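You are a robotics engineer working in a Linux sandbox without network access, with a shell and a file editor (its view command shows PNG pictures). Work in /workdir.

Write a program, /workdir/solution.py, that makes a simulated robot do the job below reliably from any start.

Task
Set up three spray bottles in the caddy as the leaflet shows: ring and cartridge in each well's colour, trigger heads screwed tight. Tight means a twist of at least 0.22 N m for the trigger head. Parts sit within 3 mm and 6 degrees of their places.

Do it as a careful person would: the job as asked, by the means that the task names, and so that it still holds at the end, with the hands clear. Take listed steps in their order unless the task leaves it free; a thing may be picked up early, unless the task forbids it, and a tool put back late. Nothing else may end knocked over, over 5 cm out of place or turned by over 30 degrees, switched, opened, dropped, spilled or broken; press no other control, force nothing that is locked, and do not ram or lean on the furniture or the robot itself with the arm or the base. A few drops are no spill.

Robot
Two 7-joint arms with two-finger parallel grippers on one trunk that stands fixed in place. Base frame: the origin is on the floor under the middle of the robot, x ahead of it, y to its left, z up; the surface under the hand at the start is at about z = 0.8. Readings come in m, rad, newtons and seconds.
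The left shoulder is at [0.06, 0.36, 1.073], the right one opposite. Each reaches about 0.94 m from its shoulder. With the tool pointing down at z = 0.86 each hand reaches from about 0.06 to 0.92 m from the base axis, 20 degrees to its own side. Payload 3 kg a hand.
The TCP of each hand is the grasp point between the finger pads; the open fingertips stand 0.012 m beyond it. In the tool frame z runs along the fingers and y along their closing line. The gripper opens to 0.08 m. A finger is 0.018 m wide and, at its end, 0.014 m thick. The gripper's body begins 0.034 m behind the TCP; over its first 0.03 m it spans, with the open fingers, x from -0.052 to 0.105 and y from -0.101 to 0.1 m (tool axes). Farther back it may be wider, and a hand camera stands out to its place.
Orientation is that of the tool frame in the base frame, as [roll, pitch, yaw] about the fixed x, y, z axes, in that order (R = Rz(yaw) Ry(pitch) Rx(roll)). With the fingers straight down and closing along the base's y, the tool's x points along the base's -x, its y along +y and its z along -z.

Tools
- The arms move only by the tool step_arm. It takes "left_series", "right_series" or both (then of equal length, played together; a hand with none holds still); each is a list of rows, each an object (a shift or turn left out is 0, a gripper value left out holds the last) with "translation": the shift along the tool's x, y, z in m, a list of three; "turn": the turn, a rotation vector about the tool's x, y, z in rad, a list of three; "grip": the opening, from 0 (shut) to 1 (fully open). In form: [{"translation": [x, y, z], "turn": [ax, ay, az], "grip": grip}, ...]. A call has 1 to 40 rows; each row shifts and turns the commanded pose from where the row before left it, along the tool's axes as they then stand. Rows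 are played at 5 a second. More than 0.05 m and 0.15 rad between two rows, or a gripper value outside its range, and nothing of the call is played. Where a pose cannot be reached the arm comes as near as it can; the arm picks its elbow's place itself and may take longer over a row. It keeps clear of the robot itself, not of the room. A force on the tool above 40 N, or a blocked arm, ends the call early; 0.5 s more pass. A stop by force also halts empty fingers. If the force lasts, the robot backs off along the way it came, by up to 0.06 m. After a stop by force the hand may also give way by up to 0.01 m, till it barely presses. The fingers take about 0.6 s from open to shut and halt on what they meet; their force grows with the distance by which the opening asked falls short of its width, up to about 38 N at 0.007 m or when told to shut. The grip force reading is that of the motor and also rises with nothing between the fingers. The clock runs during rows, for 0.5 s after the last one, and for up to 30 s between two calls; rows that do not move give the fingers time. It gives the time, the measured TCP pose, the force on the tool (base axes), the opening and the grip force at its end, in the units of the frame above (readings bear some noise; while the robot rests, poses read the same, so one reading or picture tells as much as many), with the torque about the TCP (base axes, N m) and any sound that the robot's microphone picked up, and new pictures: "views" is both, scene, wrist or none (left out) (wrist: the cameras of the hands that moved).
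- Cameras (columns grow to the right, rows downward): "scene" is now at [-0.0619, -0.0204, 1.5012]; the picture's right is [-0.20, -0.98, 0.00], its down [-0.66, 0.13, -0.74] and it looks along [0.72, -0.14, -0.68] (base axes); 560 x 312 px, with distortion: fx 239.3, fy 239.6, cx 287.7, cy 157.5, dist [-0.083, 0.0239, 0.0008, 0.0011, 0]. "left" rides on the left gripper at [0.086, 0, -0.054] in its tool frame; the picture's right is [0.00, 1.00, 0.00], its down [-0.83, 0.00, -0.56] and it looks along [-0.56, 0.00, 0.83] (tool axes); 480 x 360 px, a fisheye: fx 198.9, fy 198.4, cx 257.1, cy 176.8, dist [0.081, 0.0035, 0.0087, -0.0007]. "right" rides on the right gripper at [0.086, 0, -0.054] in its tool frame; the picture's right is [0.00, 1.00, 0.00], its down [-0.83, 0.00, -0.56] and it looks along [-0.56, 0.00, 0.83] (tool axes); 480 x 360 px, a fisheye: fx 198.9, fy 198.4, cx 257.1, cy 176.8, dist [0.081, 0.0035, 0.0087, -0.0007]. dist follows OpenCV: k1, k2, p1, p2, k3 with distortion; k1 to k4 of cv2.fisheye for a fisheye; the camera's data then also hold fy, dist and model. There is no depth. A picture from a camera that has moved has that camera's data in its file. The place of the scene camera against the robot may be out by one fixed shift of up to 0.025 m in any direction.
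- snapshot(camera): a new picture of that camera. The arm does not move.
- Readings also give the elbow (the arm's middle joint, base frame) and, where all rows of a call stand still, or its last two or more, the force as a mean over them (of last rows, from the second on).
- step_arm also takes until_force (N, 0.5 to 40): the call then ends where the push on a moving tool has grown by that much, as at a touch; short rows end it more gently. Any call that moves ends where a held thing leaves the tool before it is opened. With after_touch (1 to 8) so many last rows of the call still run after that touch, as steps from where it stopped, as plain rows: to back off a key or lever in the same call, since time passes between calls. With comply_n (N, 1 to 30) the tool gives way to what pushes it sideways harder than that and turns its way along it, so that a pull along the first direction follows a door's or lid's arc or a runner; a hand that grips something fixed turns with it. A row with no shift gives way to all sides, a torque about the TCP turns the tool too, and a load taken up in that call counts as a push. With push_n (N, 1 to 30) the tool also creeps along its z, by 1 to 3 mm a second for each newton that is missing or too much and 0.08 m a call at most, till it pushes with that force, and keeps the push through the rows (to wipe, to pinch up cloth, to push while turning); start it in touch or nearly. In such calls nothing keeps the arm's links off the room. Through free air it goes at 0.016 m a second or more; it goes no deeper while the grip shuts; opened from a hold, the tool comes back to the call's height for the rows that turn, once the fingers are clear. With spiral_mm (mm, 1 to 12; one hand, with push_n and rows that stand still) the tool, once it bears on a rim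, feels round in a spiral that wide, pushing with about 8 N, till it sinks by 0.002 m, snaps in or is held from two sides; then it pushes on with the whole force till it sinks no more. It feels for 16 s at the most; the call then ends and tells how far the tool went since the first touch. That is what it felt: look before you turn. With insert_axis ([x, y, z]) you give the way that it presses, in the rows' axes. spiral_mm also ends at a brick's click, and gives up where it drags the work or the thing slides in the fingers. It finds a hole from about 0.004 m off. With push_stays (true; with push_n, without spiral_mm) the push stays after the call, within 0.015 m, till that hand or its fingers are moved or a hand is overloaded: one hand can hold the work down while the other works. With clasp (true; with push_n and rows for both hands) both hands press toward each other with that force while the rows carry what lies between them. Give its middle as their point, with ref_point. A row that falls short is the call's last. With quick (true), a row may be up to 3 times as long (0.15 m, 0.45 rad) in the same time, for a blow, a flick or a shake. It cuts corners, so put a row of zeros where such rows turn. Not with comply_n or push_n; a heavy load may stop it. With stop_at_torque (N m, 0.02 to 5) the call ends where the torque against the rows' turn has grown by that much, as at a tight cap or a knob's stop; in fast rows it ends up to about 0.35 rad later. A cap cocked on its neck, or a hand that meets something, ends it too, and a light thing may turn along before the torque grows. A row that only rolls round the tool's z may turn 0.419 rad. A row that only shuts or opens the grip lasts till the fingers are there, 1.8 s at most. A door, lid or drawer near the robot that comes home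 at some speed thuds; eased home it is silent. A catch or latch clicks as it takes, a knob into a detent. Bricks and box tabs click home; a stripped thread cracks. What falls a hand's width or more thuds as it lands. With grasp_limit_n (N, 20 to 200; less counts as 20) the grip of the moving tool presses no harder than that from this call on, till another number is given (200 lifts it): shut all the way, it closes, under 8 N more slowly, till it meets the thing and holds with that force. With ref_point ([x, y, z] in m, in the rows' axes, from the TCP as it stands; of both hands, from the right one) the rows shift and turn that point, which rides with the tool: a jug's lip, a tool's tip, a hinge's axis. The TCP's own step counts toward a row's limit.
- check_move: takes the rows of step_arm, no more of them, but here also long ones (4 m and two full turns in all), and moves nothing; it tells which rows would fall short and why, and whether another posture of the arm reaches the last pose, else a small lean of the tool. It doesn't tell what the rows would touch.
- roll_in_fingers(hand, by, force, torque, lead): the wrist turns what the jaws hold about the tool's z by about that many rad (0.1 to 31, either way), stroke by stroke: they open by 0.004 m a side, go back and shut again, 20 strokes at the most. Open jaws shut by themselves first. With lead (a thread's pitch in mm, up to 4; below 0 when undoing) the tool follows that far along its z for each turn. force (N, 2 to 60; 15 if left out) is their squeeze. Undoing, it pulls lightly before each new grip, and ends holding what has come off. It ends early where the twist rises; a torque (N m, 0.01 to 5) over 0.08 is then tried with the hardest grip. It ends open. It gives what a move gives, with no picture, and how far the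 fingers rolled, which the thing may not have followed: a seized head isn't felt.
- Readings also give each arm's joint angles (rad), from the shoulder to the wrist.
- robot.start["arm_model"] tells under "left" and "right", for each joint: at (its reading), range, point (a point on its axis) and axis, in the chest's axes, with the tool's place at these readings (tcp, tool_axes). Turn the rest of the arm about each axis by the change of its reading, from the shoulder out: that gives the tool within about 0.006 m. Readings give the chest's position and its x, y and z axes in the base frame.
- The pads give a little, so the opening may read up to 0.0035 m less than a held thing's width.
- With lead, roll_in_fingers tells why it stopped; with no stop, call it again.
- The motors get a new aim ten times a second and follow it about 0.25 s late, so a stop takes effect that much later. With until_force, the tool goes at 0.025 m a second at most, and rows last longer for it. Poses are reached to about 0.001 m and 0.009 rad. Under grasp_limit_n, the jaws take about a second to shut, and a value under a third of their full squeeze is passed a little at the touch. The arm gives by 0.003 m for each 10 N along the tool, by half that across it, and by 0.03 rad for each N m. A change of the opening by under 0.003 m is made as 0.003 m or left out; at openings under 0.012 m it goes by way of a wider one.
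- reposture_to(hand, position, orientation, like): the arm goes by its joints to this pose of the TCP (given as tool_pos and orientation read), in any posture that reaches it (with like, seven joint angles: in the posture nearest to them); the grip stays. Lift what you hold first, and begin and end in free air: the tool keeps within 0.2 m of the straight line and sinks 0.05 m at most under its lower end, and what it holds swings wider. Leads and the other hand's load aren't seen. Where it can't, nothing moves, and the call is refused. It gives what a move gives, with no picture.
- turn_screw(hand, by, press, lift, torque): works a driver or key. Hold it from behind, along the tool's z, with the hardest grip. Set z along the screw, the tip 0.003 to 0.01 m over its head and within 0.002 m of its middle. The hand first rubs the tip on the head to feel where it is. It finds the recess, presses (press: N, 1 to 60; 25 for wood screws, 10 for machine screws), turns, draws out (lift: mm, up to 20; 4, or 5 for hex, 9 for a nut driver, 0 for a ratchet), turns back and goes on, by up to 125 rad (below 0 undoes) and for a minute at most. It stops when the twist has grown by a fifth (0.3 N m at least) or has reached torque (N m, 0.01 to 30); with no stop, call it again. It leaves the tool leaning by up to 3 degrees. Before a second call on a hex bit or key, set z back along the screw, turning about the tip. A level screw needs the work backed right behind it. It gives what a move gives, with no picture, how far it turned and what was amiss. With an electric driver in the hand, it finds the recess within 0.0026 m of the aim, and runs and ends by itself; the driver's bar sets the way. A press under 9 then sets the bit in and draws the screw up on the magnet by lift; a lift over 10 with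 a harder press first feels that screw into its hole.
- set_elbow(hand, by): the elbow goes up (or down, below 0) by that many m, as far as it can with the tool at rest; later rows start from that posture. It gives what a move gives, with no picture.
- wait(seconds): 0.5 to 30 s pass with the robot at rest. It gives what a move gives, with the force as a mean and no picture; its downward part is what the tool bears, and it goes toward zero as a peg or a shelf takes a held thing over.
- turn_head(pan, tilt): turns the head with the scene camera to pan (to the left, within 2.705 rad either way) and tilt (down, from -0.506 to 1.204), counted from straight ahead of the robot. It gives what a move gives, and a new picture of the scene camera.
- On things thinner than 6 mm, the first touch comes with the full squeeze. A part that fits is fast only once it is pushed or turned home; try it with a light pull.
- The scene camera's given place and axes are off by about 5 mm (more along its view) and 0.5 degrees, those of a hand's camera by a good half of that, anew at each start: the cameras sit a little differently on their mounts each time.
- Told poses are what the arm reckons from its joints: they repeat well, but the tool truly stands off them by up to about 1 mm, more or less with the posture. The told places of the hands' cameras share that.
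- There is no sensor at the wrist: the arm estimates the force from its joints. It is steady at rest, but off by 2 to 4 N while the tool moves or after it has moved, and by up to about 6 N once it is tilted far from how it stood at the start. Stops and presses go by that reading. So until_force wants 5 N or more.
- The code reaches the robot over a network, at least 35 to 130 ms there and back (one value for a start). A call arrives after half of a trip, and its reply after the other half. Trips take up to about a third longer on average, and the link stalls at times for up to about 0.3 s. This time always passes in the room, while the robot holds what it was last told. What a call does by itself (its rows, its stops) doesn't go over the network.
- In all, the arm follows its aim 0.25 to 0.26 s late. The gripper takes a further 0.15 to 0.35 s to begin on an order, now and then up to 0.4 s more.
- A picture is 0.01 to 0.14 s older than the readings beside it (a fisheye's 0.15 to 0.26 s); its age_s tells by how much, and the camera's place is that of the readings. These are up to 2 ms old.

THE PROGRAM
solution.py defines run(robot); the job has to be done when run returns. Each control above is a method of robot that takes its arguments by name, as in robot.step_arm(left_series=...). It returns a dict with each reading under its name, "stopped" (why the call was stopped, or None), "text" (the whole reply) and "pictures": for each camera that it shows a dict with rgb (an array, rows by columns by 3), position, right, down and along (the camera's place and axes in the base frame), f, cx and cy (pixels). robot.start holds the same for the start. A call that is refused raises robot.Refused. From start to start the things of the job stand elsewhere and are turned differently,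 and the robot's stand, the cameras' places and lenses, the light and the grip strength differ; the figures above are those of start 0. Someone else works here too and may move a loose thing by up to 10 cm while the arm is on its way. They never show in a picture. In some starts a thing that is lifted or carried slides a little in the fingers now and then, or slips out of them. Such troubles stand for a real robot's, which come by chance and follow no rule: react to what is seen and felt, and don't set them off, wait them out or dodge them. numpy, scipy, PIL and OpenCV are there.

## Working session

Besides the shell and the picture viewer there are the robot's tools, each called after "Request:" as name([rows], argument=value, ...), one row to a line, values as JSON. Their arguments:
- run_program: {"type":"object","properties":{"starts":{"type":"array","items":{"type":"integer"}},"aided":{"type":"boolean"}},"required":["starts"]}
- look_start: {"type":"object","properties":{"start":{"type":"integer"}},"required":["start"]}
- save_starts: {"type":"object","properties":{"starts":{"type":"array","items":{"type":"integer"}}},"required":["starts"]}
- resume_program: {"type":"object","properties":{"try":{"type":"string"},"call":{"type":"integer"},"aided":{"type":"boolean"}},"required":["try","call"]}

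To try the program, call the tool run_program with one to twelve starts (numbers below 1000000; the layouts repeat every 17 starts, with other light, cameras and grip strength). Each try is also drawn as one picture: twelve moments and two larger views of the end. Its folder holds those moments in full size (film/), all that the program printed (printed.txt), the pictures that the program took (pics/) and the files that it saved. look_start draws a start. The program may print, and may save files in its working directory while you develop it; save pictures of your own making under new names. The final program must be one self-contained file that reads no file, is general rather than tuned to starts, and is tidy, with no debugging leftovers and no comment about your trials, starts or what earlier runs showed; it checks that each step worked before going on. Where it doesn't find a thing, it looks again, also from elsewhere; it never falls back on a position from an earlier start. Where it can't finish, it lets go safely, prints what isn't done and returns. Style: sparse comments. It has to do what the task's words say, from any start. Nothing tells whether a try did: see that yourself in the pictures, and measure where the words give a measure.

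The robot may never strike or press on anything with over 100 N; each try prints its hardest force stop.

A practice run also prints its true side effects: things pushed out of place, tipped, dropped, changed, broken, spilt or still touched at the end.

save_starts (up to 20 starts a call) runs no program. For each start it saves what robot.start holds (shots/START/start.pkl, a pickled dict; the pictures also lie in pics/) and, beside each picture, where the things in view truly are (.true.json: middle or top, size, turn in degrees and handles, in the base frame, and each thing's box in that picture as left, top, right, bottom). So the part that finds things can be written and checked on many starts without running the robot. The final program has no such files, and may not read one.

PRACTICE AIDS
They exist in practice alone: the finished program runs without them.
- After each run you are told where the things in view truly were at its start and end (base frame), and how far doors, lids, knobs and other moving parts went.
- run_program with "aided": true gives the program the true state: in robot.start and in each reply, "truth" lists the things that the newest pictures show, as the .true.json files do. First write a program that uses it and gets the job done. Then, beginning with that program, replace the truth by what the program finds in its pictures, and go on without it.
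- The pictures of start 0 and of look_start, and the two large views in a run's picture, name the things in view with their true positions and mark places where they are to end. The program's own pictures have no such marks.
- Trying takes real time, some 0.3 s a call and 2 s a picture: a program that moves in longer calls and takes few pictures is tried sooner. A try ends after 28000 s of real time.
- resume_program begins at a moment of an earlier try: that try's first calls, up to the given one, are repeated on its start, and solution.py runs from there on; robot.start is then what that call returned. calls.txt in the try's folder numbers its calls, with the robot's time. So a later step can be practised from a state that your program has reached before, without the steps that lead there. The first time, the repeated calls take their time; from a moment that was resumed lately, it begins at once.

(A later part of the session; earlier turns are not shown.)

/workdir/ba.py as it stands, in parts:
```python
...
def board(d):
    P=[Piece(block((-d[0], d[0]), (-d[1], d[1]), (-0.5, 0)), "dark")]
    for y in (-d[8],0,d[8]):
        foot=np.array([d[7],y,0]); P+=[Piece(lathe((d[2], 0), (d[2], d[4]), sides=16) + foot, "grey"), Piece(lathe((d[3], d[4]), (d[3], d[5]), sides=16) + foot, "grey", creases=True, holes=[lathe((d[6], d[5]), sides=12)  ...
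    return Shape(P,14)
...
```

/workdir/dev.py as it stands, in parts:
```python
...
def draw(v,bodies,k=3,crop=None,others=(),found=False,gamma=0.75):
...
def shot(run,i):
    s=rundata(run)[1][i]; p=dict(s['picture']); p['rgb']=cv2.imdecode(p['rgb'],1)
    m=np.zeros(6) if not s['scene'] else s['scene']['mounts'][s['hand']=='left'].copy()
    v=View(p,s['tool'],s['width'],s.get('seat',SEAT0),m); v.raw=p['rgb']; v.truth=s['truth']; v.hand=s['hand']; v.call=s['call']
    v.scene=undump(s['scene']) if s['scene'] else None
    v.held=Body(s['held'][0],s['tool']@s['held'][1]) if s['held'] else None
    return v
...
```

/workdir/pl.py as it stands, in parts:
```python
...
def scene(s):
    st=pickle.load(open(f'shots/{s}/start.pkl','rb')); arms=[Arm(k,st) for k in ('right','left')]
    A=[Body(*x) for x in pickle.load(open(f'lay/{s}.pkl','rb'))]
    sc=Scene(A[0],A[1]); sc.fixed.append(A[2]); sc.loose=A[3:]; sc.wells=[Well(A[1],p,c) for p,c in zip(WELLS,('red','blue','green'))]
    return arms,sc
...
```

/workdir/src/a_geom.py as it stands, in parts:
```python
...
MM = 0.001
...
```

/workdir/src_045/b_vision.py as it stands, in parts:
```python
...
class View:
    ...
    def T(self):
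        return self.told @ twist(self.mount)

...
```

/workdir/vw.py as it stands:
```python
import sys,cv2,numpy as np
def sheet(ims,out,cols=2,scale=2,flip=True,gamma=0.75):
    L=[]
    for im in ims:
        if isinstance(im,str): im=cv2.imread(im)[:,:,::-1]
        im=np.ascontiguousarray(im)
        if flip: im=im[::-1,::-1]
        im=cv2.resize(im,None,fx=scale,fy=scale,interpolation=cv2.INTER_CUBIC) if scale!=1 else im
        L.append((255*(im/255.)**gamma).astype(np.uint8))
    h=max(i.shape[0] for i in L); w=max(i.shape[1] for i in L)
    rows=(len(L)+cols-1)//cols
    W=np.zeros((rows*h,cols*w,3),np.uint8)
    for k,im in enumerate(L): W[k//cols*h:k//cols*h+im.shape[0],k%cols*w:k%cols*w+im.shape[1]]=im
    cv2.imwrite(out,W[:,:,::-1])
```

```bash
cd /workdir; cat src/i_job.py
```

```text
# ---------------------------------------------------------------- the job

IN_HAND = np.array([0.4 * MM, 0.15 * MM, 3 * MM, 0.1 * DEG, 0.3 * DEG, 0.15 * DEG])
SWUNG = np.array([0.01 * MM, 0.01 * MM, 0.01 * MM, 1 * DEG, 1 * DEG, 1 * DEG])
COLLAR_ON = 24 * MM  # above its seat; from there on the thread may catch, and a head would lift its bottle
EASY = 24
TIGHT = 0.42
PATIENCE = 10  # troubles in a row, with no part set up between them


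def sighted_tube(view, grip):
    """The tube of a held head, swung about the grip till its end lies where the view shows it."""
    guesses, across = [], unit(np.cross(Y, grip[:3, 2]))
    for ahead, aside in itertools.product((0, -1.5, 1.5), (0, -1, 1)):
        guess = Body("tube", view.tool @ turn(Y, ahead * DEG) @ turn(across, aside * DEG) @ grip)
        fit([guess], [view], SWUNG, FINE, frame=view.tool)
        guess.score = support(guess, [view]) - 0.02 * abs(ahead) - 0.02 * abs(aside)
        guesses.append(guess)
    return max(guesses, key=lambda guess: guess.score)


class Job(Scout):
    def __init__(self, robot):
        super().__init__(robot)
        self.focus = None  # where to look again after trouble
        self.clear = set()  # parts that the bottles will not shut in
        self.tried = []  # places at which the part in the hand was to be put down

    def progress(self):
        wells = self.scene.wells if self.scene else []
        return sum(len(well.parts) - well.unsure for well in wells) if wells else -1

    def run(self):
        troubles, best, doubt = 0, -1, False
        while troubles < PATIENCE and (doubt or self.progress() < len(NAMES)):
            try:
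                self.step(doubt)
                doubt = False
            except Exception as trouble:
                print(f"Trying again: {trouble}.")
                troubles, doubt = troubles + 1, True
            if not doubt and self.progress() > best:
                troubles, best, self.scene.give = 0, self.progress(), 0.0
        self.finish()

    def step(self, doubt):
        if self.progress() < 0:
            self.survey()
        elif doubt:
            self.recover()
        elif self.held():
            self.deliver()
        elif unsure := [well for well in self.scene.wells if well.unsure]:
            self.make_fast(unsure[0])
        else:
            self.take(self.choose())

    def recover(self):
        if self.held() and self.plan.body in self.scene.seated():
            self.release()
        elif self.held() and not self.holding():
            self.grip, self.focus = None, self.rig.tool(self.plan.arm)[:3, 3]
        for arm in [arm for arm in self.arms if self.rig.tool(arm)[2, 3] < MAT + 0.22]:
            if not any(self.withdraw(arm) for _ in range(2)) and self.load(arm) is not None:
                self.focus = self.rig.tool(arm)[:3, 3]
                self.let_go()
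        if self.held():
            if self.plan.goal.kind == "well":
                self.follow_caddy(self.plan.arm)
            return
        point, self.focus = self.focus, None
        if point is not None:
            self.review(point)
        if point is None or self.scene.missing():
            self.review()

    def finish(self):
        for step in (self.put_away, self.let_go, lambda: self.park(self.arms[0]), lambda: self.park(self.arms[1])):
            try:
                step()
            except Exception as trouble:
                print(f"While finishing: {trouble}.")
        if self.progress() < 0:
            print("Not done: the caddy was not found, so nothing is set up.")
            return
        undone = [f"{kind} of the {well.colour} well" for kind in PARTS for well in self.scene.wells
                  if kind not in well.parts or well.unsure and kind == well.top.kind]
        print(f"Not done: {', '.join(undone)}." if undone else "All three bottles are set up.")

    def put_away(self):
        if self.held() and self.plan.body in self.scene.seated():
            self.release()
        elif self.held() and self.holding():
            self.replan(onward=False)
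            self.put_down()

    def let_go(self):
        """Sets a part that is still in the hand down on whatever is under it."""
        if self.held() and self.holding():
            arm, T = self.plan.arm, self.rig.tool(self.plan.arm)
            self.rig.slide(arm, [shift(Z, MAT - T[2, 3]) @ T], until_force=7)
            self.rig.grip(arm, self.plan.opening)
            self.grip = None
            self.withdraw(arm)

    # Choosing the next move

    def choose(self):
        scene, kind = self.scene, self.scene.stage()
        self.focus = None
        if kind == "bottle":
            shut_in = [body for body in scene.loose if body.kind != kind and not self.stays_in_reach(body)]
            plan = first(map(self.aside, shut_in)) or first(map(self.unblock, shut_in))
            if plan:
                return plan
        bodies = [body for body in scene.loose if body.kind == kind]
        bodies = list(filter(standing, bodies)) or bodies
        plan = cheapest(self.direct(body, scene.world(body)) for body in bodies)
        if not plan or plan.cost > EASY:
            plan = cheapest([plan] + [self.aside(body) for body in bodies if not standing(body)])
        plan = plan or first(map(self.unblock, bodies))
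        if not plan:
            scene.give = min(scene.give + 10 * MM * bool(bodies), 30 * MM)
            raise Trouble(f"no {kind} is in reach" if bodies else f"a {kind} is missing")
        return plan

    def direct(self, body, world):
        goals = self.scene.goal_for(self.arms, world, body).variants()
        return cheapest(plan_move(self.arms, world, body, goal) for goal in goals)

    def graspable(self, body, world):
        holds = rough_holds(self.arms, world, body, False)
        return any(reach(arm, world, body.T[None], holds, holds.cost)[0].min(initial=np.inf) < 7 for arm in self.arms)

    def stays_in_reach(self, body):
        if body not in self.clear and not body.moves:
            later = self.scene.later(body)
            plan = self.direct(body, later)
            if not (plan and plan.cost < EASY or self.graspable(body, later)):
                return False
        self.clear.add(body)
        return True

    def aside(self, body, avoid=()):
        """A plan that moves the body to a better place on the mat."""
        if body.moves > 2:
            return None
        world, goal = self.scene.world(body), self.scene.layby_for(self.arms, body, avoid)
        plan = plan_move(self.arms, world, body, goal)
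        if goal and (not plan or plan.cost > goal.cost.min() + 9):
            holds = rough_holds(self.arms, world, body)
            plan = cheapest([plan, first(plan_move(self.arms, world, body, goal, holds) for goal in goal.variants())])
        if plan:
            plan.cost += 6 * body.moves
        return plan

    def unblock(self, body):
        """A plan that moves away a neighbour which keeps the hand from the body."""
        others = sorted((other for other in self.scene.loose if other is not body and not standing(other)),
                        key=lambda other: np.linalg.norm(other.centre - body.centre))
        around = body.centre + MM * lathe((50, 0), (100, 0), sides=16)
        for count in range(1, min(len(others), 3) + 1):
            if self.graspable(body, self.scene.world(body, *others[:count])):
                return first(self.aside(other, [around]) for other in others[count - 1::-1])
        return None

    # Taking a part

    def holding(self):
        if self.rig.now["stopped"]:
            self.rig.pause(1.0)
        return self.rig.width(self.plan.arm) > 1 * MM

    def take(self, plan):
        self.grasp(plan)
        self.scene.loose.remove(plan.body)
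        if not standing(plan.body):
            self.rise(plan.arm)
            return
        T = shift(Z, LIFT) @ self.rig.tool(plan.arm)
        for _ in range(2):
            self.rig.slide(plan.arm, [T], until_force=12)
            if not self.holding():
                raise Trouble("the head slipped back into its stand")
            if apart(self.rig.tool(plan.arm), T)[0] < 6 * MM:
                return
        raise Trouble("the head does not come out of its stand")

    def grasp(self, plan):
        rig, arm, body = self.rig, plan.arm, plan.body
        self.plan, self.focus, self.tried, body.T = plan, body.centre, [], plan.pick
        body.failed.append(body.T @ plan.hold)
        way, gap = way_out(arm, self.scene.world(body), body.T @ plan.hold, plan.opening, part=body.skin)
        step, force = (2.5 * MM, 7) if gap < 5 * MM else (5 * MM, 10)
        self.travel(arm, way[-1], plan.q_pick)
        rig.grip(arm, plan.opening)
        self.aim(body, rig.look(arm), plan.rough)
        way = inv(plan.pick) @ [*way[-2::-1], plan.pick @ plan.hold]
        if apart(way[0], plan.hold)[0] > 45 * MM:
            if rig.slide(arm, body.T @ way[:1], step, until_force=force):
                raise Trouble(f"something is in the way above the {body.name}")
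            self.aim(body, rig.look(arm), plan.rough)
        T = body.T @ plan.hold
        if rig.slide(arm, body.T @ way, step, until_force=force) and apart(rig.tool(arm), T)[0] > 2.5 * MM:
            raise Trouble(f"the hand met something on its way to the {body.name}")
        short = (inv(rig.tool(arm)) @ T)[:3, 3] * (1, 0, 1)
        rig.shut(arm)
        misfit = abs(rig.width(arm) - plan.width + 1.5 * MM)
        if misfit > min(6 * MM, 0.6 * plan.width) or apart(rig.tool(arm), T)[0] > 5 * MM:
            rig.grip(arm, plan.opening)
            raise Trouble(f"the fingers missed the {body.name}")
        self.grip, body.failed = pose(short) @ inv(plan.shut), []

    def aim(self, body, view, rough):
        """Corrects the pose of the part that the hand is about to take; a rough hold has little room for that."""
        if in_view(body, [view], [self.scene.board] + self.scene.bodies(body)) < 0.3:
            return
        slack = FLAT * (1, 1, 1, 1, 1, 1 if SPINS[body.kind] <= 4 or lean(body.T) > 10 * DEG else 0.001)
        T = self.track(body, [view], slack, 0.75 if standing(body) else 1)
        moved = np.inf if T is None else np.linalg.norm(body.at(T).centre - body.centre)
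        if moved > (4 if rough else 12) * MM or apart(T, body.T)[1] > 8 * DEG:
            raise Trouble(f"the {body.name} is no longer where it was")
        body.T = shift(unit(body.at(T).centre - body.centre), max(moved - 1.5 * MM, 0)) @ body.T if rough else T

    def withdraw(self, arm):
        """Gets the hand, with what it holds, out into the open; tells whether nothing stopped it."""
        way, gap = way_out(arm, self.scene.world(), self.rig.tool(arm), self.rig.width(arm), self.load(arm))
        return not self.rig.slide(arm, way, 2.5 * MM if gap < 2 * MM else 5 * MM, until_force=10)

    def rise(self, arm):
        if not self.withdraw(arm) or self.held() and not self.holding():
            raise Trouble(f"the {arm.side} hand was stopped or lost its part on the way up")

    # Putting it down

    def replan(self, onward):
        """Plans anew where to put the part in the hand: on to its goal, else somewhere safe."""
        scene, old, body = self.scene, self.plan, self.plan.body
        world, hold = scene.world(), inv(self.grip)[None]
        holds = Holds(hold, hold, np.array([old.width]), np.array([old.opening]), np.zeros(1), old.rough)
        goals = [scene.goal_for(self.arms, world, body)] if onward else []
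        avoid = [carry(T, body.shape.skin) for T in self.tried]
        goals.append(scene.post_goal(self.arms, world) if standing(body) else scene.layby_for(self.arms, body, avoid))
        for variants in (goal.variants() for goal in goals if goal):
            goal, cost, q = min(((goal, *reach(old.arm, world, goal.poses, holds, goal.cost[:, None], goal.hover))
                                 for goal in variants), key=lambda option: option[1].min())
            if np.isfinite(cost.min()):
                old.goal, old.place, old.q_place = goal, goal.poses[cost.argmin()], q[cost.argmin(), 0]
                return
        old.goal, old.place, old.q_place = Goal("mat", [body.T], SAG[body.kind] + 10 * MM), body.T, old.q_pick

    def deliver(self):
        if self.tried:
            self.replan(onward=len(self.tried) < 4 and not self.plan.rough and self.plan.goal.kind != "mat")
        self.put_down()

    def put_down(self):
        rig, scene, plan = self.rig, self.scene, self.plan
        self.tried.append(plan.place)
        arm, body, goal = plan.arm, plan.body, plan.goal
        self.focus = carry(plan.place, body.shape.centre)
        self.travel(arm, goal.hover @ plan.place @ inv(self.grip), plan.q_place)
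        home = self.lower(plan)
        if goal.kind == "well":
            well = scene.well_at(plan.place)
            body.T, well.turn_left = plan.place if body.kind == "head" else well.seat(body.kind), THREAD_TURN
            well.put(body, not home or body.kind == "head")
            if body.kind == "head" and lean(self.grip) > 176 * DEG:
                self.screw(well)
            home = not well.unsure
        else:
            body.T, body.moves = shift(Z, -goal.drop) @ plan.place, body.moves + (goal.kind == "mat")
            scene.loose.append(body)
        self.release()
        if home:
            self.confirm(body, goal.kind == "well", rig.look(arm))

    def release(self):
        self.grip = None
        self.rig.play(self.plan.arm, [{"grip": float(self.plan.opening / Rig.SPAN)}, {}])
        self.rise(self.plan.arm)

    def confirm(self, body, seated, view):
        T = self.track(body, [view], SEATED if seated and body.kind != "head" else FLAT, 0.75)
        body.T = body.T if T is None else T
        if not self.sits(body, [view]) if seated else T is None:
            raise Trouble(f"the {body.name} is not where it was put")

    def make_fast(self, well):
        """Screws the well's head tight, or presses its top part down, which frees one that hangs cocked."""
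        body, rig = well.top, self.rig
        self.focus = body.centre
        plan = plan_move(self.arms, self.scene.world(*well.parts.values()), body, Goal("well", alike_poses(body), 0),
                         FASTENINGS[body.kind])
        if not plan:
            raise Trouble(f"the {body.name} in the {well.colour} well is out of reach")
        if body.kind == "head":
            self.grasp(plan)
            self.screw(well)
            self.release()
        else:
            T = plan.pick @ plan.hold
            self.travel(plan.arm, shift(Z, HOVER) @ T, plan.q_pick)
            rig.grip(plan.arm, plan.opening)
            rig.slide(plan.arm, [shift(Z, 40 * MM) @ T, T], (5 * MM, 2 * MM), until_force=10)
            well.unsure = apart(rig.tool(plan.arm), T)[0] > 3 * MM
            self.rise(plan.arm)
        if well.unsure:
            raise Trouble(f"the {body.name} does not go down to its seat")
        self.confirm(body, True, rig.look(plan.arm))

    def seen_grip(self, view, by_tube=False):
        """The held part's pose in the tool frame as the view shows it, or None; it may have slid and swung."""
        plan, head = self.plan, self.plan.body.kind == "head"
        downs = [np.arctan2(-T[2, 0], -T[2, 2]) for T in (view.tool, plan.pick @ plan.hold)]
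        downs = downs[:1 + (abs(downs[0] - downs[1]) > 30 * DEG)]
        swings = range(-28, 29, 7) if head else (-12, -6, 0, 6, 12) if len(downs) > 1 else [0]
        guesses, slides = [], (0, 5, 10, 15, -5, -10) if head else (0, 5, 10)
        for slide, down, swing in itertools.product(slides, downs, swings):
            frame = view.tool @ turn(Y, down)
            guess = Body("held head" if head else plan.body.name,
                         frame @ shift(Z, slide * MM) @ turn(Y, swing * DEG - down) @ self.grip)
            fit([guess], [view], IN_HAND * ((2.5, 1, 1, 1, 10, 1) if head else 1), (6, 4, 2.5, 1.5), frame=frame)
            if not any(within(guess.T, other.T, 1 * MM, 0.5 * DEG) for other in guesses):
                distance, angle = apart(inv(view.tool) @ guess.T @ inv(self.grip), pose())
                doubt = 0.005 * distance / MM + 0.004 * angle / DEG + 0.14 * (slide < 0)
                guess.score = support(guess, [view], within=1.5) - doubt
                guesses.append(guess)
        guesses = [guess for guess in sorted(guesses, key=lambda guess: -guess.score)[:4] if guess.score > 0.38]
        for guess in guesses if by_tube else ():
            tube = sighted_tube(view, inv(view.tool) @ guess.T)
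            guess.T, guess.score = tube.T if tube.score > 0.45 else guess.T, guess.score + 0.5 * tube.score
        return inv(view.tool) @ max(guesses, key=lambda guess: guess.score).T if guesses else None

    def check_grip(self, view, planned):
        """Corrects the grip. A head that was taken lying is not fit to go on once it has swung."""
        body = self.plan.body
        seen, by_collar = self.seen_grip(view, body.kind == "head"), body.kind == "head" and not standing(body)
        self.grip = self.grip if seen is None else seen
        if seen is None and by_collar or apart(self.grip, planned)[1] > 8 * DEG:
            self.plan.rough |= by_collar
            raise Trouble(f"the {body.name} has swung in the fingers")

    def anchored(self, plan, view):
        """The place of the plan, corrected by where the view shows what takes the part."""
        scene = self.scene
        if plan.goal.kind == "mat":
            return plan.place
        if apart(scene.well_at(plan.place).seat(plan.body.kind), plan.place)[0] > 40 * MM:
            post = self.sighted(Body("post", pose(np.r_[plan.place[:2, 3], MAT])), [view], SEATED, scene.board)
            return pose(np.r_[post.T[:2, 3], plan.place[2, 3]], plan.place[:3, :3]) if post.score > 0.5 else plan.place
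        blind = in_view(scene.caddy, [view], scene.seated()) < 0.15
        T = scene.caddy.T if blind else self.track(scene.caddy, [view], FLAT * 0.2)
        if T is None:
            raise Trouble("the caddy is no longer where it was")
        place = T @ inv(scene.caddy.T) @ plan.place
        scene.move_caddy(T)
        well = scene.well_at(place)
        if not well.top:
            return place
        seen = self.sighted(well.top, [view], SEATED)
        if seen.score > 0.35:
            change = shift((seen.centre - well.top.centre) * (1, 1, 0), 1)
            place = change @ place
            for part in well.parts.values():
                part.T = change @ part.T
        return place

    def lower(self, plan):
        """Lowers the part into its place and tells whether it got all the way; after a miss it tries a little off."""
        rig, arm, goal, body, planned = self.rig, plan.arm, plan.goal, plan.body, self.grip
        for missed, off in enumerate((0, 0, 2, -2)):
            view = rig.look(arm)
            if not self.holding():
                raise Trouble(f"the {body.name} slipped out of the fingers")
            if goal.kind != "mat" and (body.kind == "head" or missed and body.shape.opaque):
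                self.check_grip(view, planned)
            plan.place = self.anchored(plan, view)
            T = plan.place @ inv(self.grip)
            self.enter(plan, T, shift(unit(np.cross(T[:3, 1], Z)), off * MM))
            left = (rig.tool(arm) - T)[2, 3]
            if goal.kind == "mat" and left < goal.mouth + 5 * MM or body.kind == "head" and left < COLLAR_ON:
                return True
            if body.kind != "head" and left < goal.mouth - 4 * MM:
                return left < 4 * MM
            clear = shift(Z, max(goal.mouth - left, 0) + 12 * MM) @ rig.tool(arm)
            rig.slide(arm, [clear, goal.hover @ T], 15 * MM)
        raise Trouble(f"the {body.name} does not go into its place")

    def enter(self, plan, T, off):
        """Feels its way down to the pose, slowly through the mouth."""
        def descend(heights, steps, force, aside=pose()):
            poses = aside @ shift(Z, MM * np.array(heights)) @ T
            return not rig.slide(arm, poses, MM * np.array(steps), until_force=force)

        def straight():
            view = rig.look(arm)
            if support(Body("held head", view.tool @ self.grip), [view], within=1.5) > 0.45:
                return True
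            seen = self.seen_grip(view)
            return standing(plan.body) if seen is None else within(seen, self.grip, np.inf, 6 * DEG)

        rig, arm, head = self.rig, plan.arm, plan.body.kind == "head"
        mouth, slip = plan.goal.mouth / MM, 5 if head else SAG[plan.body.kind] / MM
        if plan.goal.kind == "mat":
            descend((mouth, -2), (5, 3), 7)
        elif (descend((mouth + 25, mouth + slip), 5, 10, off) and descend([mouth - 6 - 4 * head], 1 + slip / 10, 7, off)
              and (not head or descend([mouth - 30], 3, 9) and straight())):
            descend((20, -0.5), (5, 2.5), 11)
            if head and 4 * MM < (rig.tool(arm) - T)[2, 3] < COLLAR_ON:
                rig.play(arm, [{}] * 3, push_n=10, spiral_mm=3, insert_axis=(-T[2, :3]).tolist())

    # Screwing a head on

    def regrip(self, arm, height):
        """Lets go of the head, turns the hand back by half a turn above it, and takes it again at the height."""
        now = self.rig.tool(arm)[2, 3]
        rows = [{"grip": 0.5}, {}, {}] + [{"translation": [0, 0, (now - height - 34 * MM) / 2]}] * 2 + [{}]
        rows += [{"turn": [0, 0, -np.pi / 8]}] * 8 + [{}] + [{"translation": [0, 0, 34 * MM / 3]}] * 3 + [{}]
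        if self.rig.play(arm, rows):
            raise Trouble("the hand met something while turning back over the head")
        self.rig.shut(arm)
        self.grip = turn(Z, np.pi) @ self.grip

    def twist(self, arm, angle, step, **options):
        """Turns the head clockwise under a light push; tells how far it went and whether it was stopped."""
        joint, R, count = self.rig.joints(arm)[6], self.rig.tool(arm)[:3, :3], int(angle / step) + 1
        stopped = self.rig.play(arm, [{"turn": [0, 0, angle / count]}] * count, push_n=10, **options)
        about = self.rig.joints(arm)[6] - joint
        return about + wrap(heading(R.T @ self.rig.tool(arm)[:3, 0]) - about), stopped

    def tighten(self, arm):
        """Turns on in small steps while the twist grows; tells whether it got tight."""
        for step in range(6):
            self.rig.play(arm, [{"turn": [0, 0, 1.7 * DEG]}, {}, {}], push_n=10)
            torque = self.rig.read(arm, "torque")[2]
            if torque > TIGHT or torque < 0.1 * step:
                return torque > TIGHT
        return False

    def screw(self, well):
        """Screws the head in the hand tight, quickly for as long as it is known to have some way to go."""
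        rig, arm = self.rig, self.plan.arm
        seat, end = well.seat("head")[2, 3] + CROWN, min(well.turn_left, 0) - THREAD_TURN
        while well.turn_left > end and self.holding():
            room, quick = arm.high[6] - 0.13 - rig.joints(arm)[6], well.turn_left - 38 * DEG
            if room < (0.15 if quick > 0.1 else 0.8):
                self.regrip(arm, seat + THREAD_TRAVEL * max(well.turn_left / THREAD_TURN, 0))
                continue
            angle, step = (min(room, quick), 0.2) if quick > 0.1 else (min(room - 0.3, 1.5), 0.05)
            gone, stopped = self.twist(arm, angle, step, stop_at_torque=0.3)
            well.turn_left -= max(gone, 0.05)
            if stopped and self.tighten(arm):
                well.top.T, well.unsure = well.seat("head"), False
                return
        raise Trouble("the head does not get tight")


def run(robot):
    Job(robot).run()
```

```bash
cd /workdir; cat mock.py | head -120; echo ------; cat t47.py; echo ------; cat ex/drop.py; echo -----; cat hook.py
```

```text
from pl import *
import warnings,traceback
class Mock:
    class Refused(Exception): pass
    def __init__(s,start):
        s.start=start; s.now={k:v for k,v in start.items() if k not in('pictures',)}; s.A={k:Arm(k,start) for k in('left','right')}; s.n=0; s.short=0; s.bad=set()
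    def set(s,h,q):
        T=s.A[h].forward(q[None])[0][0]; s.now[h+'_joint angles']=q; s.now[h+'_tool_pos']=T[:3,3]; s.now[h+'_orientation']=Rotation.from_matrix(T[:3,:3]).as_euler('xyz')
    def out(s,stop=None): s.n+=1; return dict(s.now,stopped=stop)
    def reposture_to(s,hand,position,orientation,like): s.set(hand,np.array(like)); return s.out()
    def wait(s,seconds): return s.out()
    def step_arm(s,**k):
        h='left' if 'left_series' in k else 'right'; a=s.A[h]; q=np.array(s.now[h+'_joint angles']); T=a.forward(q[None])[0][0]
        for i,r in enumerate(k[h+'_series']):
            t,w=np.array(r.get('translation',[0,0,0.])),np.array(r.get('turn',[0,0,0.]))
            assert np.linalg.norm(t)<=.05 and np.linalg.norm(w)<=(.419 if not w[:2].any() and not t.any() else .15),r
            T=T@twist(np.r_[t,w])
            if 'grip' in r: assert 0<=r['grip']<=1; s.now[h+'_gripper_width']=r['grip']*.08 or s.job.plan.width-.0015
            if t.any(): q,e=a.inverse(T[None],q[None],5,0); q=q[0]; s.short=max(s.short,e[0]); e[0]>.002 and s.bad.add(' '.join(f.name for f in traceback.extract_stack()[-6:-3])+' '+s.job.plan.body.name)
            else: q=q+np.eye(7)[6]*w[2]
        s.set(h,q); return s.out('torque' if 'stop_at_torque' in k and abs(k[h+'_series'][0]['turn'][2])<.06 else None)
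class J(Job):
    def survey(self):
        for arm in self.arms: self.park(arm)
        self.scene=self.given; self.scene.zones=[]; self.views_all_over()
    def sighted(self,body,*a):
        b=body.at(body.T); b.score=1; return b
    def sits(self,*a): return True
    def seen_grip(self,*a): return self.grip
    def aim(self,*a): pass
    def anchored(self,plan,view): return plan.place
    def follow_caddy(self,*a): pass
    def tighten(self,arm): return True
    def review(self,around=None): self.views_all_over() if around is None else self.views_around(around)
    def choose(self):
        t=time.time(); p=super().choose(); self.tc+=time.time()-t; T,P=p.pick@p.hold,p.place@p.shut
        rel=lambda x:'(%d,%d)'%tuple((x-self.scene.board.T[:3,3])[:2]*1000)
        if p.goal.kind!='well' or p.cost>12: self.o+=f' {p.body.name[0]}{p.body.kind[0].upper()}{rel(p.body.centre)}>{p.goal.kind[0]}{rel(p.place[:3,3]) if p.goal.kind=="mat" else "" if p.goal.kind=="well" else "PN"[bool((p.place-self.scene.board.T)[0,3]<.05)]}{p.arm.side[0]}{"R%d"%(p.width*1000) if p.rough else ""} c{p.cost:.0f}'+(f'g{g*1000:.1f};' if not standing(p.body) and (g:=p.least_gap(self.scene.world(p.body)))<.0049 else ';')
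        return p
_st=J.step
def st(self,d):
    try: _st(self,d)
    except Trouble: raise
    except Exception: print(traceback.format_exc()[-500:]); raise
J.step=st
Rig.look=lambda self,arm:None
_en=J.enter
def en(self,*a):
    global support; old=support; import dev; dev.support=lambda *a,**k:1
    try: return _en(self,*a)
    finally: dev.support=old
J.enter=en; Rig.look=lambda self,arm:type('V',(),dict(tool=self.tool(arm)))
ROUTES=[]
_go=J.go
def go(self,arm,T,q):
    if self.load(arm) is not None: ROUTES.append((self.plan.body.kind,self.plan.goal.kind,arm,__import__("copy").copy(self.scene.world()),self.rig.joints(arm),q,self.rig.width(arm),self.load(arm,(0,-20,20,-45,45) if self.rig.width(arm)<.006 else (0,-2,2)),self.load(arm)))
    if self.load(arm) is not None: w=ROUTES[-1][3]; w.bodies=[b.at(b.T.copy()) for b in w.bodies]
    _go(self,arm,T,q)
J.go=go
warnings.simplefilter('ignore')
if __name__=='__main__':
  for s in map(int,sys.argv[1:]):
    arms,sc=scene(s); r=Mock(pickle.load(open(f'shots/{s}/start.pkl','rb'))); j=r.job=J(r); j.given=sc; j.o=''; j.tc=0; t=time.time()
    import io,contextlib; f=io.StringIO()
    with contextlib.redirect_stdout(f):
        try: j.run()
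        except Exception: print(traceback.format_exc()[-700:])
    pickle.dump([(*r[:3],(r[3].bodies[0].T,[(b.name,b.T.copy()) for b in r[3].bodies[1:]]),*r[4:]) for r in ROUTES],open(f'lay/routes{s}.pkl','wb')); ROUTES.clear()
    L=f.getvalue().strip().split('\n'); L=list(dict.fromkeys(L))
    print(f'== {s} calls {r.n} short {r.short*1000:.1f} {r.bad or ""} {time.time()-t:.0f}s ({j.tc:.0f})',j.o,'|'.join(L).replace('All three bottles are set up.','OK'),flush=True)
------
from dev import *
import re
def reviews(run):
    return [(int(m[1]),int(m[2])) for m in re.finditer(r'REVIEW #(\d+)-(\d+) local',open(f'runs/{run}/log.txt').read())]
def redo(run,a,b):
    V=[shot(run,i) for i in range(a,b+1)]; j=Job.__new__(Job); j.scene=sc=V[0].scene; j.grip=None; j.clear=set(); j.views_around=lambda p:V
    st=pickle.load(open(f'runs/{run}/start.pkl','rb')); j.arms=[Arm(k,st) for k in ('right','left')]
    j.V=V; j.truth={(t['name'],*np.round(t['centre'],2)):t for v in V for t in v.truth or [] if t['name'].split()[-1] in PARTS and 'spray' not in t['name']}.values()
    j.before=list(sc.loose); j.review(np.mean([v.tool[:3,3] for v in V],0)); return j
rel=lambda j,p:np.round((np.array(p)-j.scene.board.T[:3,3])*1000).astype(int)
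def report(j):
    sc=j.scene; o=''
    for b in sc.loose:
        if b not in j.before:
            t=true_of(b,list(j.truth)); e=np.linalg.norm(b.centre-t['centre'])*1000 if t else 999
            o+=f" {'OK' if e<6 else 'BAD'} {b.name}{rel(j,b.centre)}t{lean(b.T)/DEG:.0f} s{b.score:.2f} e{e:.0f};"
    for t in j.truth:
        if min(np.linalg.norm(b.centre-t['centre']) for b in sc.loose+sc.seated())>.008 and t['centre'][2]>.7: o+=f" MISS {t['name'].split()[-1]}{rel(j,t['centre'])}t{t['tilt']};"
    return re.sub(' +',' ',o)
if __name__=='__main__':
    for run in sys.argv[1:]:
        run,*only=run.split(':')
        for a,b in reviews(run):
            if only and str(a) not in only: continue
            t=time.time(); j=redo(run,a,b); print(run[-3:],a,f'{time.time()-t:.0f}s',report(j),flush=True)
------

# ======== practice: let parts fall on purpose, to test the recovery
PD = dict(bottle=0.35, ring=0.6, cartridge=0.5, head=0.35); DROPS = []; RNG = []; FAILS = [0]; TRUTH = {}
@hook(Scout, "go")
def _(old, self, arm, T, q):
    if self.grip is None or arm is not self.plan.arm: return old(self, arm, T, q)
    if not RNG: RNG.append(np.random.default_rng(int(abs(self.scene.board.T[:2, 3].sum()) * 1e8) % 99991))
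    r, body, rig = RNG[0], self.plan.body, self.rig
    if r.random() > PD[body.kind] or DROPS.count(body.kind) >= 3 or len(self.tried) > 1: return old(self, arm, T, q)
    begin = rig.joints(arm); stops = route(arm, self.scene.world(), begin, q, rig.width(arm), self.load(arm))
    if not stops: return old(self, arm, T, q)
    stops = [begin, *stops]; L = np.cumsum([0] + [abs(b - a).max() for a, b in zip(stops, stops[1:])]); s = r.random() * L[-1] * 0.9
    at = lambda s: np.array([np.interp(s, L, c) for c in np.transpose(stops)])
    for via, l in zip(stops[1:], L[1:]):
        if l < s: rig.swing(arm, via)
    rig.swing(arm, at(s)); DROPS.append(body.kind)
    P = arm.forward(np.array([at(min(s + 0.05 * k, L[-1])) for k in range(1, 5)]))[0]
    rows = [row for a, b in zip([rig.tool(arm), *P], P) for row in rows_between(a, b, 0.045, 0.14)] + [{}, {}]
    log("DROP", body.name, rel(carry(rig.tool(arm) @ self.grip, body.shape.centre)), f"tilt {lean(rig.tool(arm) @ self.grip)/DEG:.0f}")
    rows[0]["grip"] = min(rig.width(arm) / 0.08 + 0.2, 1.0); rig.play(arm, rows); rig.play(arm, [{"grip": 1.0}, {}, {}, {}]); rig.shut(arm)
    raise Trouble("dropped on purpose")
@hook(Rig, "look")
def _(old, self, arm):
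    v = old(self, arm)
    for t in self.robot.last.get("truth") or []: TRUTH[(t["name"], *np.round(t["centre"], 2))] = t
    return v
@hook(Scout, "review")
def _(old, self, *a):
    TRUTH.clear(); n = len(SHOTS); before = self.scene.missing(); old(self, *a); sc = self.scene
    known = sc.loose + sc.seated()
    odd = [t for t in TRUTH.values() if t["name"].split()[-1] in PARTS and min(np.linalg.norm(b.centre - t["centre"]) for b in known) > 0.008]
    new = [b for b in sc.loose if b.name in before]
    log(f"REVIEW #{n}-{len(SHOTS)-1}", "local" if a and a[0] is not None else "all", "missing", sc.missing(), "| unknown:", *[f"{t['name']} {rel(np.array(t['centre']))} t{t['tilt']}" for t in odd],
        "| new:", *[f"{b.name} {rel(b.centre)} t{lean(b.T)/DEG:.0f}" for b in new])
@hook(Scout, "sits")
def _(old, self, body, views): return getattr(body, "ghost", False) or old(self, body, views)
@hook(Job, "choose")
def _(old, self):
    try: p = old(self); FAILS[0] = 0; return p
    except Trouble as t:
        FAILS[0] += 1; sc = self.scene; kind = sc.stage()
        if FAILS[0] >= (2 if "missing" in str(t) else 4):
            log("LOST", kind, t); print("LOST", kind); FAILS[0] = 0
            if kind in ("bottle", "head"): globals()["PATIENCE"] = 0
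            for w in sc.wells:
                if kind in ("ring", "cartridge") and kind not in w.parts:
                    sc.fixed += [b for b in sc.loose if b.name == w.name(kind)]; sc.loose = [b for b in sc.loose if b.name != w.name(kind)]
                    g = Body(w.name(kind), w.seat(kind)); g.ghost = True; w.put(g, False)
        raise
-----


# ======== dev hooks
import os, pickle, time, traceback
np.set_printoptions(suppress=True, linewidth=200, precision=1)
LOG = open("log.txt", "w"); SHOTS = []; STATES = []; CALLS = [0]; JOB = [None]; T0 = time.process_time()
def log(*a): print(f"[{CALLS[0]} {JOB[0].rig.now['clock']:.0f}s c{time.process_time()-T0:.0f}]", *a, file=LOG, flush=True)
class Spy:
    def __init__(s, r): s.r, s.start, s.Refused, s.last = r, r.start, r.Refused, None
    def __getattr__(s, k):
        def f(**a):
            CALLS[0] += 1
            try: s.last = getattr(s.r, k)(**a)
            except s.Refused as e: log("  refused", k, str(e)[:100]); raise
            extra = [l[:110] for l in s.last["text"].split("\n") if "sound" in l or "heard" in l]
            if "spiral_mm" in a: log("  spiral", s.last["text"][:300].replace("\n", " "))
            if s.last["stopped"] or extra: log("  stop:", k, (s.last["stopped"] or "")[:90].replace("the force on the tool changed by as much as was asked", "F"), *extra)
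            return s.last
        return f
def rel(p): return np.round((p[:3] - JOB[0].scene.board.T[:3, 3]) * 1000).astype(int)
def truth_err(b):
    tr = JOB[0].rig.robot.last.get("truth") or []
    key = {"caddy": "bottle caddy", "board": "bottle caddy board", "bottle": "square bottle", "head": "trigger head"}.get(b.name)
    if b.name == "post": return ""
    tr = [t for t in tr if (t["name"] == key if key else t["name"].startswith(b.name.split()[0]) and t["name"].endswith(b.kind))]
    if not tr: return ""
    t = min(tr, key=lambda t: np.linalg.norm(b.centre - t["centre"]))
    d = (b.centre - t["centre"]) * 1000
    return f"err{d[:2] if b.name == 'board' else d} tilt {lean(b.T)/DEG:.0f}/{t['tilt']} yaw {t['yaw']}"
def diff(a, b):
    return f"{(a[:3, 3] - b[:3, 3]) * 1000} {rotvec(a[:3, :3] @ b[:3, :3].T) / DEG}"
def hook(cls, name):
    def deco(f):
        old = getattr(cls, name); setattr(cls, name, lambda self, *a, **k: f(old, self, *a, **k))
    return deco
def dump(job):
    sc = job.scene; B = lambda b: (b.name, b.T.copy(), b.moves)
    return dict(call=CALLS[0], board=B(sc.board), fixed=[B(b) for b in sc.fixed], loose=[B(b) for b in sc.loose], zones=sc.zones,
                wells=[(w.place, w.colour, [B(b) for b in w.parts.values()]) for w in sc.wells], mounts=[a.mount.copy() for a in job.arms], seats=[job.rig.seats[a] for a in job.arms])
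def undump(d):
    def B(x):
        b = Body(x[0], x[1]); b.moves = x[2]; return b
    fixed = [B(x) for x in d["fixed"]]; sc = Scene(B(d["board"]), fixed[0]); sc.fixed, sc.zones = fixed, d["zones"]
    sc.loose = [B(x) for x in d["loose"]]
    for place, colour, parts in d["wells"]:
        w = Well(sc.caddy, place, colour); w.parts = {b.kind: b for b in map(B, parts)}; sc.wells.append(w)
    return sc
@hook(Rig, "look")
def _(old, self, arm):
    v = old(self, arm); r = self.robot.last; p = dict(r["pictures"][arm.side]); job = JOB[0]
    p["rgb"] = cv2.imencode(".png", np.asarray(p["rgb"]))[1]
    SHOTS.append(dict(picture=p, tool=v.tool, width=self.width(arm), hand=arm.side, seat=self.seats[arm], call=CALLS[0], truth=r.get("truth"), scene=job.scene and dump(job),
                      held=job.held() and (job.plan.body.name, job.grip.copy())))
    return v
@hook(Job, "choose")
def _(old, self):
    STATES.append(dump(self)); pickle.dump((STATES, SHOTS), open("dev.pkl", "wb"))
    p = old(self); T, P = p.pick @ p.hold, p.place @ p.shut
    log(f"PLAN {p.body.name} {rel(p.body.centre)} -> {p.goal.kind} {rel(p.place[:, 3])} {p.arm.side} cost {p.cost:.0f} rough {p.rough} w{p.width*1000:.0f} o{p.opening*1000:.0f} z{p.hold[2,3]*1000:.0f} tilt {180-lean(T)/DEG:.0f}/{180-lean(P)/DEG:.0f}")
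    return p
@hook(Scout, "find_parts")
def _(old, self, *a):
    old(self, *a); sc = self.scene
    log("FOUND", *[f"{b.name[0]}{b.kind[0].upper()}{rel(b.centre)[:2]}t{lean(b.T)/DEG:.0f}:{b.score:.2f}" for b in sc.loose], "missing", sc.missing(), "fixed", len(sc.fixed))
@hook(Scout, "sighted")
def _(old, self, body, views, *a):
    s = old(self, body, views, *a)
    log(f"  track {body.name} #{len(SHOTS)-1} s{s.score:.2f}", f"d{(s.centre - body.centre)[:2]*1000} {rotvec(s.T[:3,:3]@body.T[:3,:3].T)[2]/DEG:.1f}", truth_err(s))
    return s
@hook(Job, "seen_grip")
def _(old, self, view, *a):
    g = old(self, view, *a)
    if g is None: log(f'  grip #{len(SHOTS)-1} NONE', truth_err(self.plan.body.at(view.tool @ self.grip))); return g
    b = self.plan.body.at(view.tool @ g); head = b.kind == "head"
    log(f"  grip #{len(SHOTS)-1} w{self.rig.width(self.plan.arm)*1000:.1f} s{support(Body('held head', b.T) if head else b,[view],within=1.5):.2f}", f"tube {support(Body('tube', b.T),[view]):.2f}" * (head and a == (True,)), diff(g, self.grip), truth_err(b))
    return g
@hook(Job, "screw")
def _(old, self, well):
    arm = self.plan.arm; h = lambda: wrap(heading((inv(well.seat("head")) @ self.rig.tool(arm) @ self.grip)[:3, 0])) / DEG
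    log(f"  SCREW from {h():.1f} z{self.rig.tool(arm)[2,3]:.4f} j7 {self.rig.joints(arm)[6]:.2f}"); r = old(self, well); log(f"  SCREWED to {h():.1f}"); return r
@hook(Job, "enter")
def _(old, self, plan, T, off):
    b = plan.body.at(self.rig.tool(plan.arm) @ self.grip); e = truth_err(b); old(self, plan, T, off)
    log(f"  enter left {(self.rig.tool(plan.arm) - T)[2, 3] * 1000:.1f} w{self.rig.width(plan.arm)*1000:.1f}", e)
@hook(Job, "make_fast")
def _(old, self, well): log("FAST", well.top.name); old(self, well)
@hook(Job, "step")
def _(old, self, doubt):
    try: old(self, doubt)
    except Trouble: raise
    except Exception: log("BUG", traceback.format_exc()); print("BUG"); raise
@hook(Rig, "slide")
def _(old, self, arm, poses, *a, **k):
    r = old(self, arm, poses, *a, **k)
    if r or apart(self.tool(arm), poses[-1])[0] > 1.5 * MM: log("  slide off", diff(self.tool(arm), poses[-1]), self.read(arm, "wrist_force"))
    return r
@hook(Job, "twist")
def _(old, self, arm, *a, **k):
    r = old(self, arm, *a, **k); log(f"  twist {r[0]/DEG:.0f} z{self.rig.tool(arm)[2,3]:.4f} tq {self.rig.read(arm,'torque')[2]:.2f} w{self.rig.width(arm)*1000:.1f}"); return r
@hook(Job, "tighten")
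def _(old, self, arm):
    c = CALLS[0]; r = old(self, arm); log(f"  tighten {r} steps {CALLS[0]-c} tq {self.rig.read(arm,'torque')[2]:.2f}"); return r
_init = Trouble.__init__
def _t(self, *a): _init(self, *a); log("TROUBLE", *a)
Trouble.__init__ = _t
def run(robot):
    spy = Spy(robot)
    if robot.start["clock"] > 1:
        import glob
        name, call = open("/workdir/resume.txt").read().split(); start = pickle.load(open(f"/workdir/runs/{name}/start.pkl", "rb"))
        spy.start = start; job = JOB[0] = Job(spy); job.rig.now = robot.start; CALLS[0] = int(call)
        d = [d for d in pickle.load(open(f"/workdir/runs/{name}/dev.pkl", "rb"))[0] if d["call"] == int(call)][0]
        job.scene = undump(d)
        for arm, m, k in zip(job.arms, d["mounts"], d["seats"]): arm.mount[:] = m; job.rig.seats[arm] = k
    else:
        start = {k: v for k, v in robot.start.items() if k != "pictures"}; start["pictures"] = {h: {k: v for k, v in p.items() if k != "rgb"} for h, p in robot.start["pictures"].items()}; job = JOB[0] = Job(spy)
    pickle.dump(start, open("start.pkl", "wb"))
    try: job.run(); log("END")
    except Exception: log(traceback.format_exc()); print(traceback.format_exc()[-600:])
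    finally: pickle.dump((STATES, SHOTS), open("dev.pkl", "wb"))
```

```bash
cd /workdir; cat dev.py; echo -----; cat t48.py; ls runs | tail -30
```

```text
import pickle,glob,os,time,sys
import numpy as np, cv2
np.set_printoptions(suppress=True,linewidth=200,precision=4)
for f in sorted(glob.glob('/workdir/src/*.py')): exec(compile(open(f).read(),f,'exec'))
from vw import sheet
SEAT0=pose((.0862,0,-.0542),Rotation.from_matrix(np.c_[[0,1,0],[-.829,0,-.559],[-.559,0,.829]]).as_matrix())@turn(X,-.2*DEG)
def load(run,widths=None,mounts=None):
    if isinstance(run,int): run=os.path.basename((glob.glob(f'/workdir/runs/018_start{run}')+glob.glob(f'/workdir/runs/019_start{run}'))[0])
    S=pickle.load(open(f'/workdir/runs/{run}/shots.pkl','rb'))
    M=mounts or {'left':np.zeros(6),'right':np.zeros(6)}
    V=[]
    for i,s in enumerate(S):
        v=View(s,pose(*s['tool']),0.08 if widths is None else widths[i],SEAT0,M[s['hand']]); v.raw=s['rgb']; v.tag=s['tag']; v.truth=s['truth']; v.hand=s['hand']; V.append(v)
    th={(t['name'],tuple(t['centre'])):t for s in S for t in (s['truth'] or [])}
    return V,M,list(th.values())
def draw(v,bodies,k=3,crop=None,others=(),found=False,gamma=0.75):
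    im=cv2.resize((255*np.clip(v.rgb/1.3,0,1)**gamma).astype(np.uint8),None,fx=k,fy=k,interpolation=cv2.INTER_CUBIC)
    for b in bodies:
        e=Edges(b,v,2,[o for o in list(bodies)+list(others) if o is not b])
        if not e.count: continue
        for p,n,m,t in zip(e.uv,e.normal,e.miss,e.trust):
            cv2.circle(im,tuple(np.round(((p+.5)*k-.5)*4).astype(int)),3,(255,255,0) if t*np.exp(-(m/.9)**2)>.4 else (255,0,255),-1,shift=2)
    if crop is not None:
        c,r=crop; c=v.project(np.array(c)); im=cv2.getRectSubPix(im,(int(2*r*k),int(2*r*k)),tuple(map(float,c*k)))
    return im
def undump(d):
    def B(x):
        b = Body(x[0], x[1]); b.moves = x[2]; return b
    fixed = [B(x) for x in d["fixed"]]; sc = Scene(B(d["board"]), fixed[0]); sc.fixed, sc.zones = fixed, d["zones"]
    sc.loose = [B(x) for x in d["loose"]]
    for place, colour, parts in d["wells"]:
        w = Well(sc.caddy, place, colour); w.parts = {b.kind: b for b in map(B, parts)}; sc.wells.append(w)
    return sc
_RUN={}
def rundata(run):
    if run not in _RUN: _RUN[run]=pickle.load(open(f'/workdir/runs/{run}/dev.pkl','rb'))
    return _RUN[run]
def shot(run,i):
    s=rundata(run)[1][i]; p=dict(s['picture']); p['rgb']=cv2.imdecode(p['rgb'],1)
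    m=np.zeros(6) if not s['scene'] else s['scene']['mounts'][s['hand']=='left'].copy()
    v=View(p,s['tool'],s['width'],s.get('seat',SEAT0),m); v.raw=p['rgb']; v.truth=s['truth']; v.hand=s['hand']; v.call=s['call']
    v.scene=undump(s['scene']) if s['scene'] else None
    v.held=Body(s['held'][0],s['tool']@s['held'][1]) if s['held'] else None
    return v
_CAL={}
def recal(run):
    if run not in _CAL:
        M={'left':np.zeros(6),'right':np.zeros(6)}; sc=undump(rundata(run)[0][0]); V=[shot(run,i) for i in range(1,11)]
        for v in V: v.mount=M[v.hand]
        pv=[pad_view([v for v in V if v.hand==h]) for h in M]
        for r in (COARSE,FINE): fit([sc.caddy,sc.board],V,FLAT,r,pad_views=pv)
        _CAL[run]=M
    return _CAL[run]
def cshot(run,i):
    v=shot(run,i); v.mount=recal(run)[v.hand]; return v
KEY={"caddy": "bottle caddy", "board": "bottle caddy board", "bottle": "square bottle", "head": "trigger head"}
def true_of(b,truth):
    key=KEY.get(b.name); L=[t for t in truth or [] if (t["name"] == key if key else t["name"].startswith(b.name.split()[0]) and t["name"].endswith(b.kind))]
    return min(L,key=lambda t:np.linalg.norm(b.centre-t['centre'])) if L else None
-----
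from dev import *
rows=[]
for run,a,p in (('047_start205',108,(7,82,80)),('047_start205',15,(-56,-25,98)),('047_start202',62,(-34,125,68))):
    V=[shot(run,i) for i in range(a,a+4)]; pt=V[0].scene.board.T[:3,3]+np.array(p)*MM
    rows.append(np.hstack([draw(v,[],2,(pt,70)) for v in V]))
cv2.imwrite('v/a.png',np.vstack(rows)[...,::-1])
043_start141
044_start157
044_start160
044_start162
044_start164
044_start166
044_start167
044_start170
044_start171
044_start172
044_start173
044_start174
044_start181
045_start166
046_start190
046_start191
046_start192
046_start193
046_start194
046_start195
046_start196
046_start197
046_start198
046_start199
046_start200
046_start201
047_start202
047_start203
047_start204
047_start205
```

```bash
cd /workdir; cp -r src src_048; export OMP_NUM_THREADS=1; (python mock.py 0 1 2 3 4 5 6 7 8 > m1.log 2>&1 &) ; python t47.py 047_start205 2>&1 | tail -30
```

```text
205 15 18s  MISS bottle[-56 -25 98]t0;
205 41 19s  MISS bottle[ -32 -135 65]t88;
205 55 3s  OK green ring[ 28 -132 6]t0 s0.68 e1;
205 60 3s  OK red ring[ 110 -338 8]t1 s0.75 e2;
205 68 3s  OK blue ring[-165 -367 4]t30 s0.76 e1;
205 96 10s  OK head[ 45 152 77]t177 s0.64 e1;
205 108 41s  MISS head[ 7 82 80]t155;
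205 127 39s  OK head[ 48 251 25]t102 s0.80 e1; MISS head[ 7 82 80]t155;
```

```bash
cd /workdir; cat > t48.py <<'E'
from dev import *
rows=[]
for run,a,p in (('047_start205',15,(-56,-25,98)),('047_start205',41,(-32,-135,65)),('047_start202',62,(-34,125,68)),('047_start205',108,(7,82,80))):
    V=[shot(run,i) for i in range(a,a+4)]; pt=V[0].scene.board.T[:3,3]+np.array(p)*MM
    rows.append(np.hstack([draw(v,[],2,(pt,70)) for v in V]))
cv2.imwrite('v/a.png',np.vstack(rows)[...,::-1])
E
python t48.py
```

```text
(no output)
```

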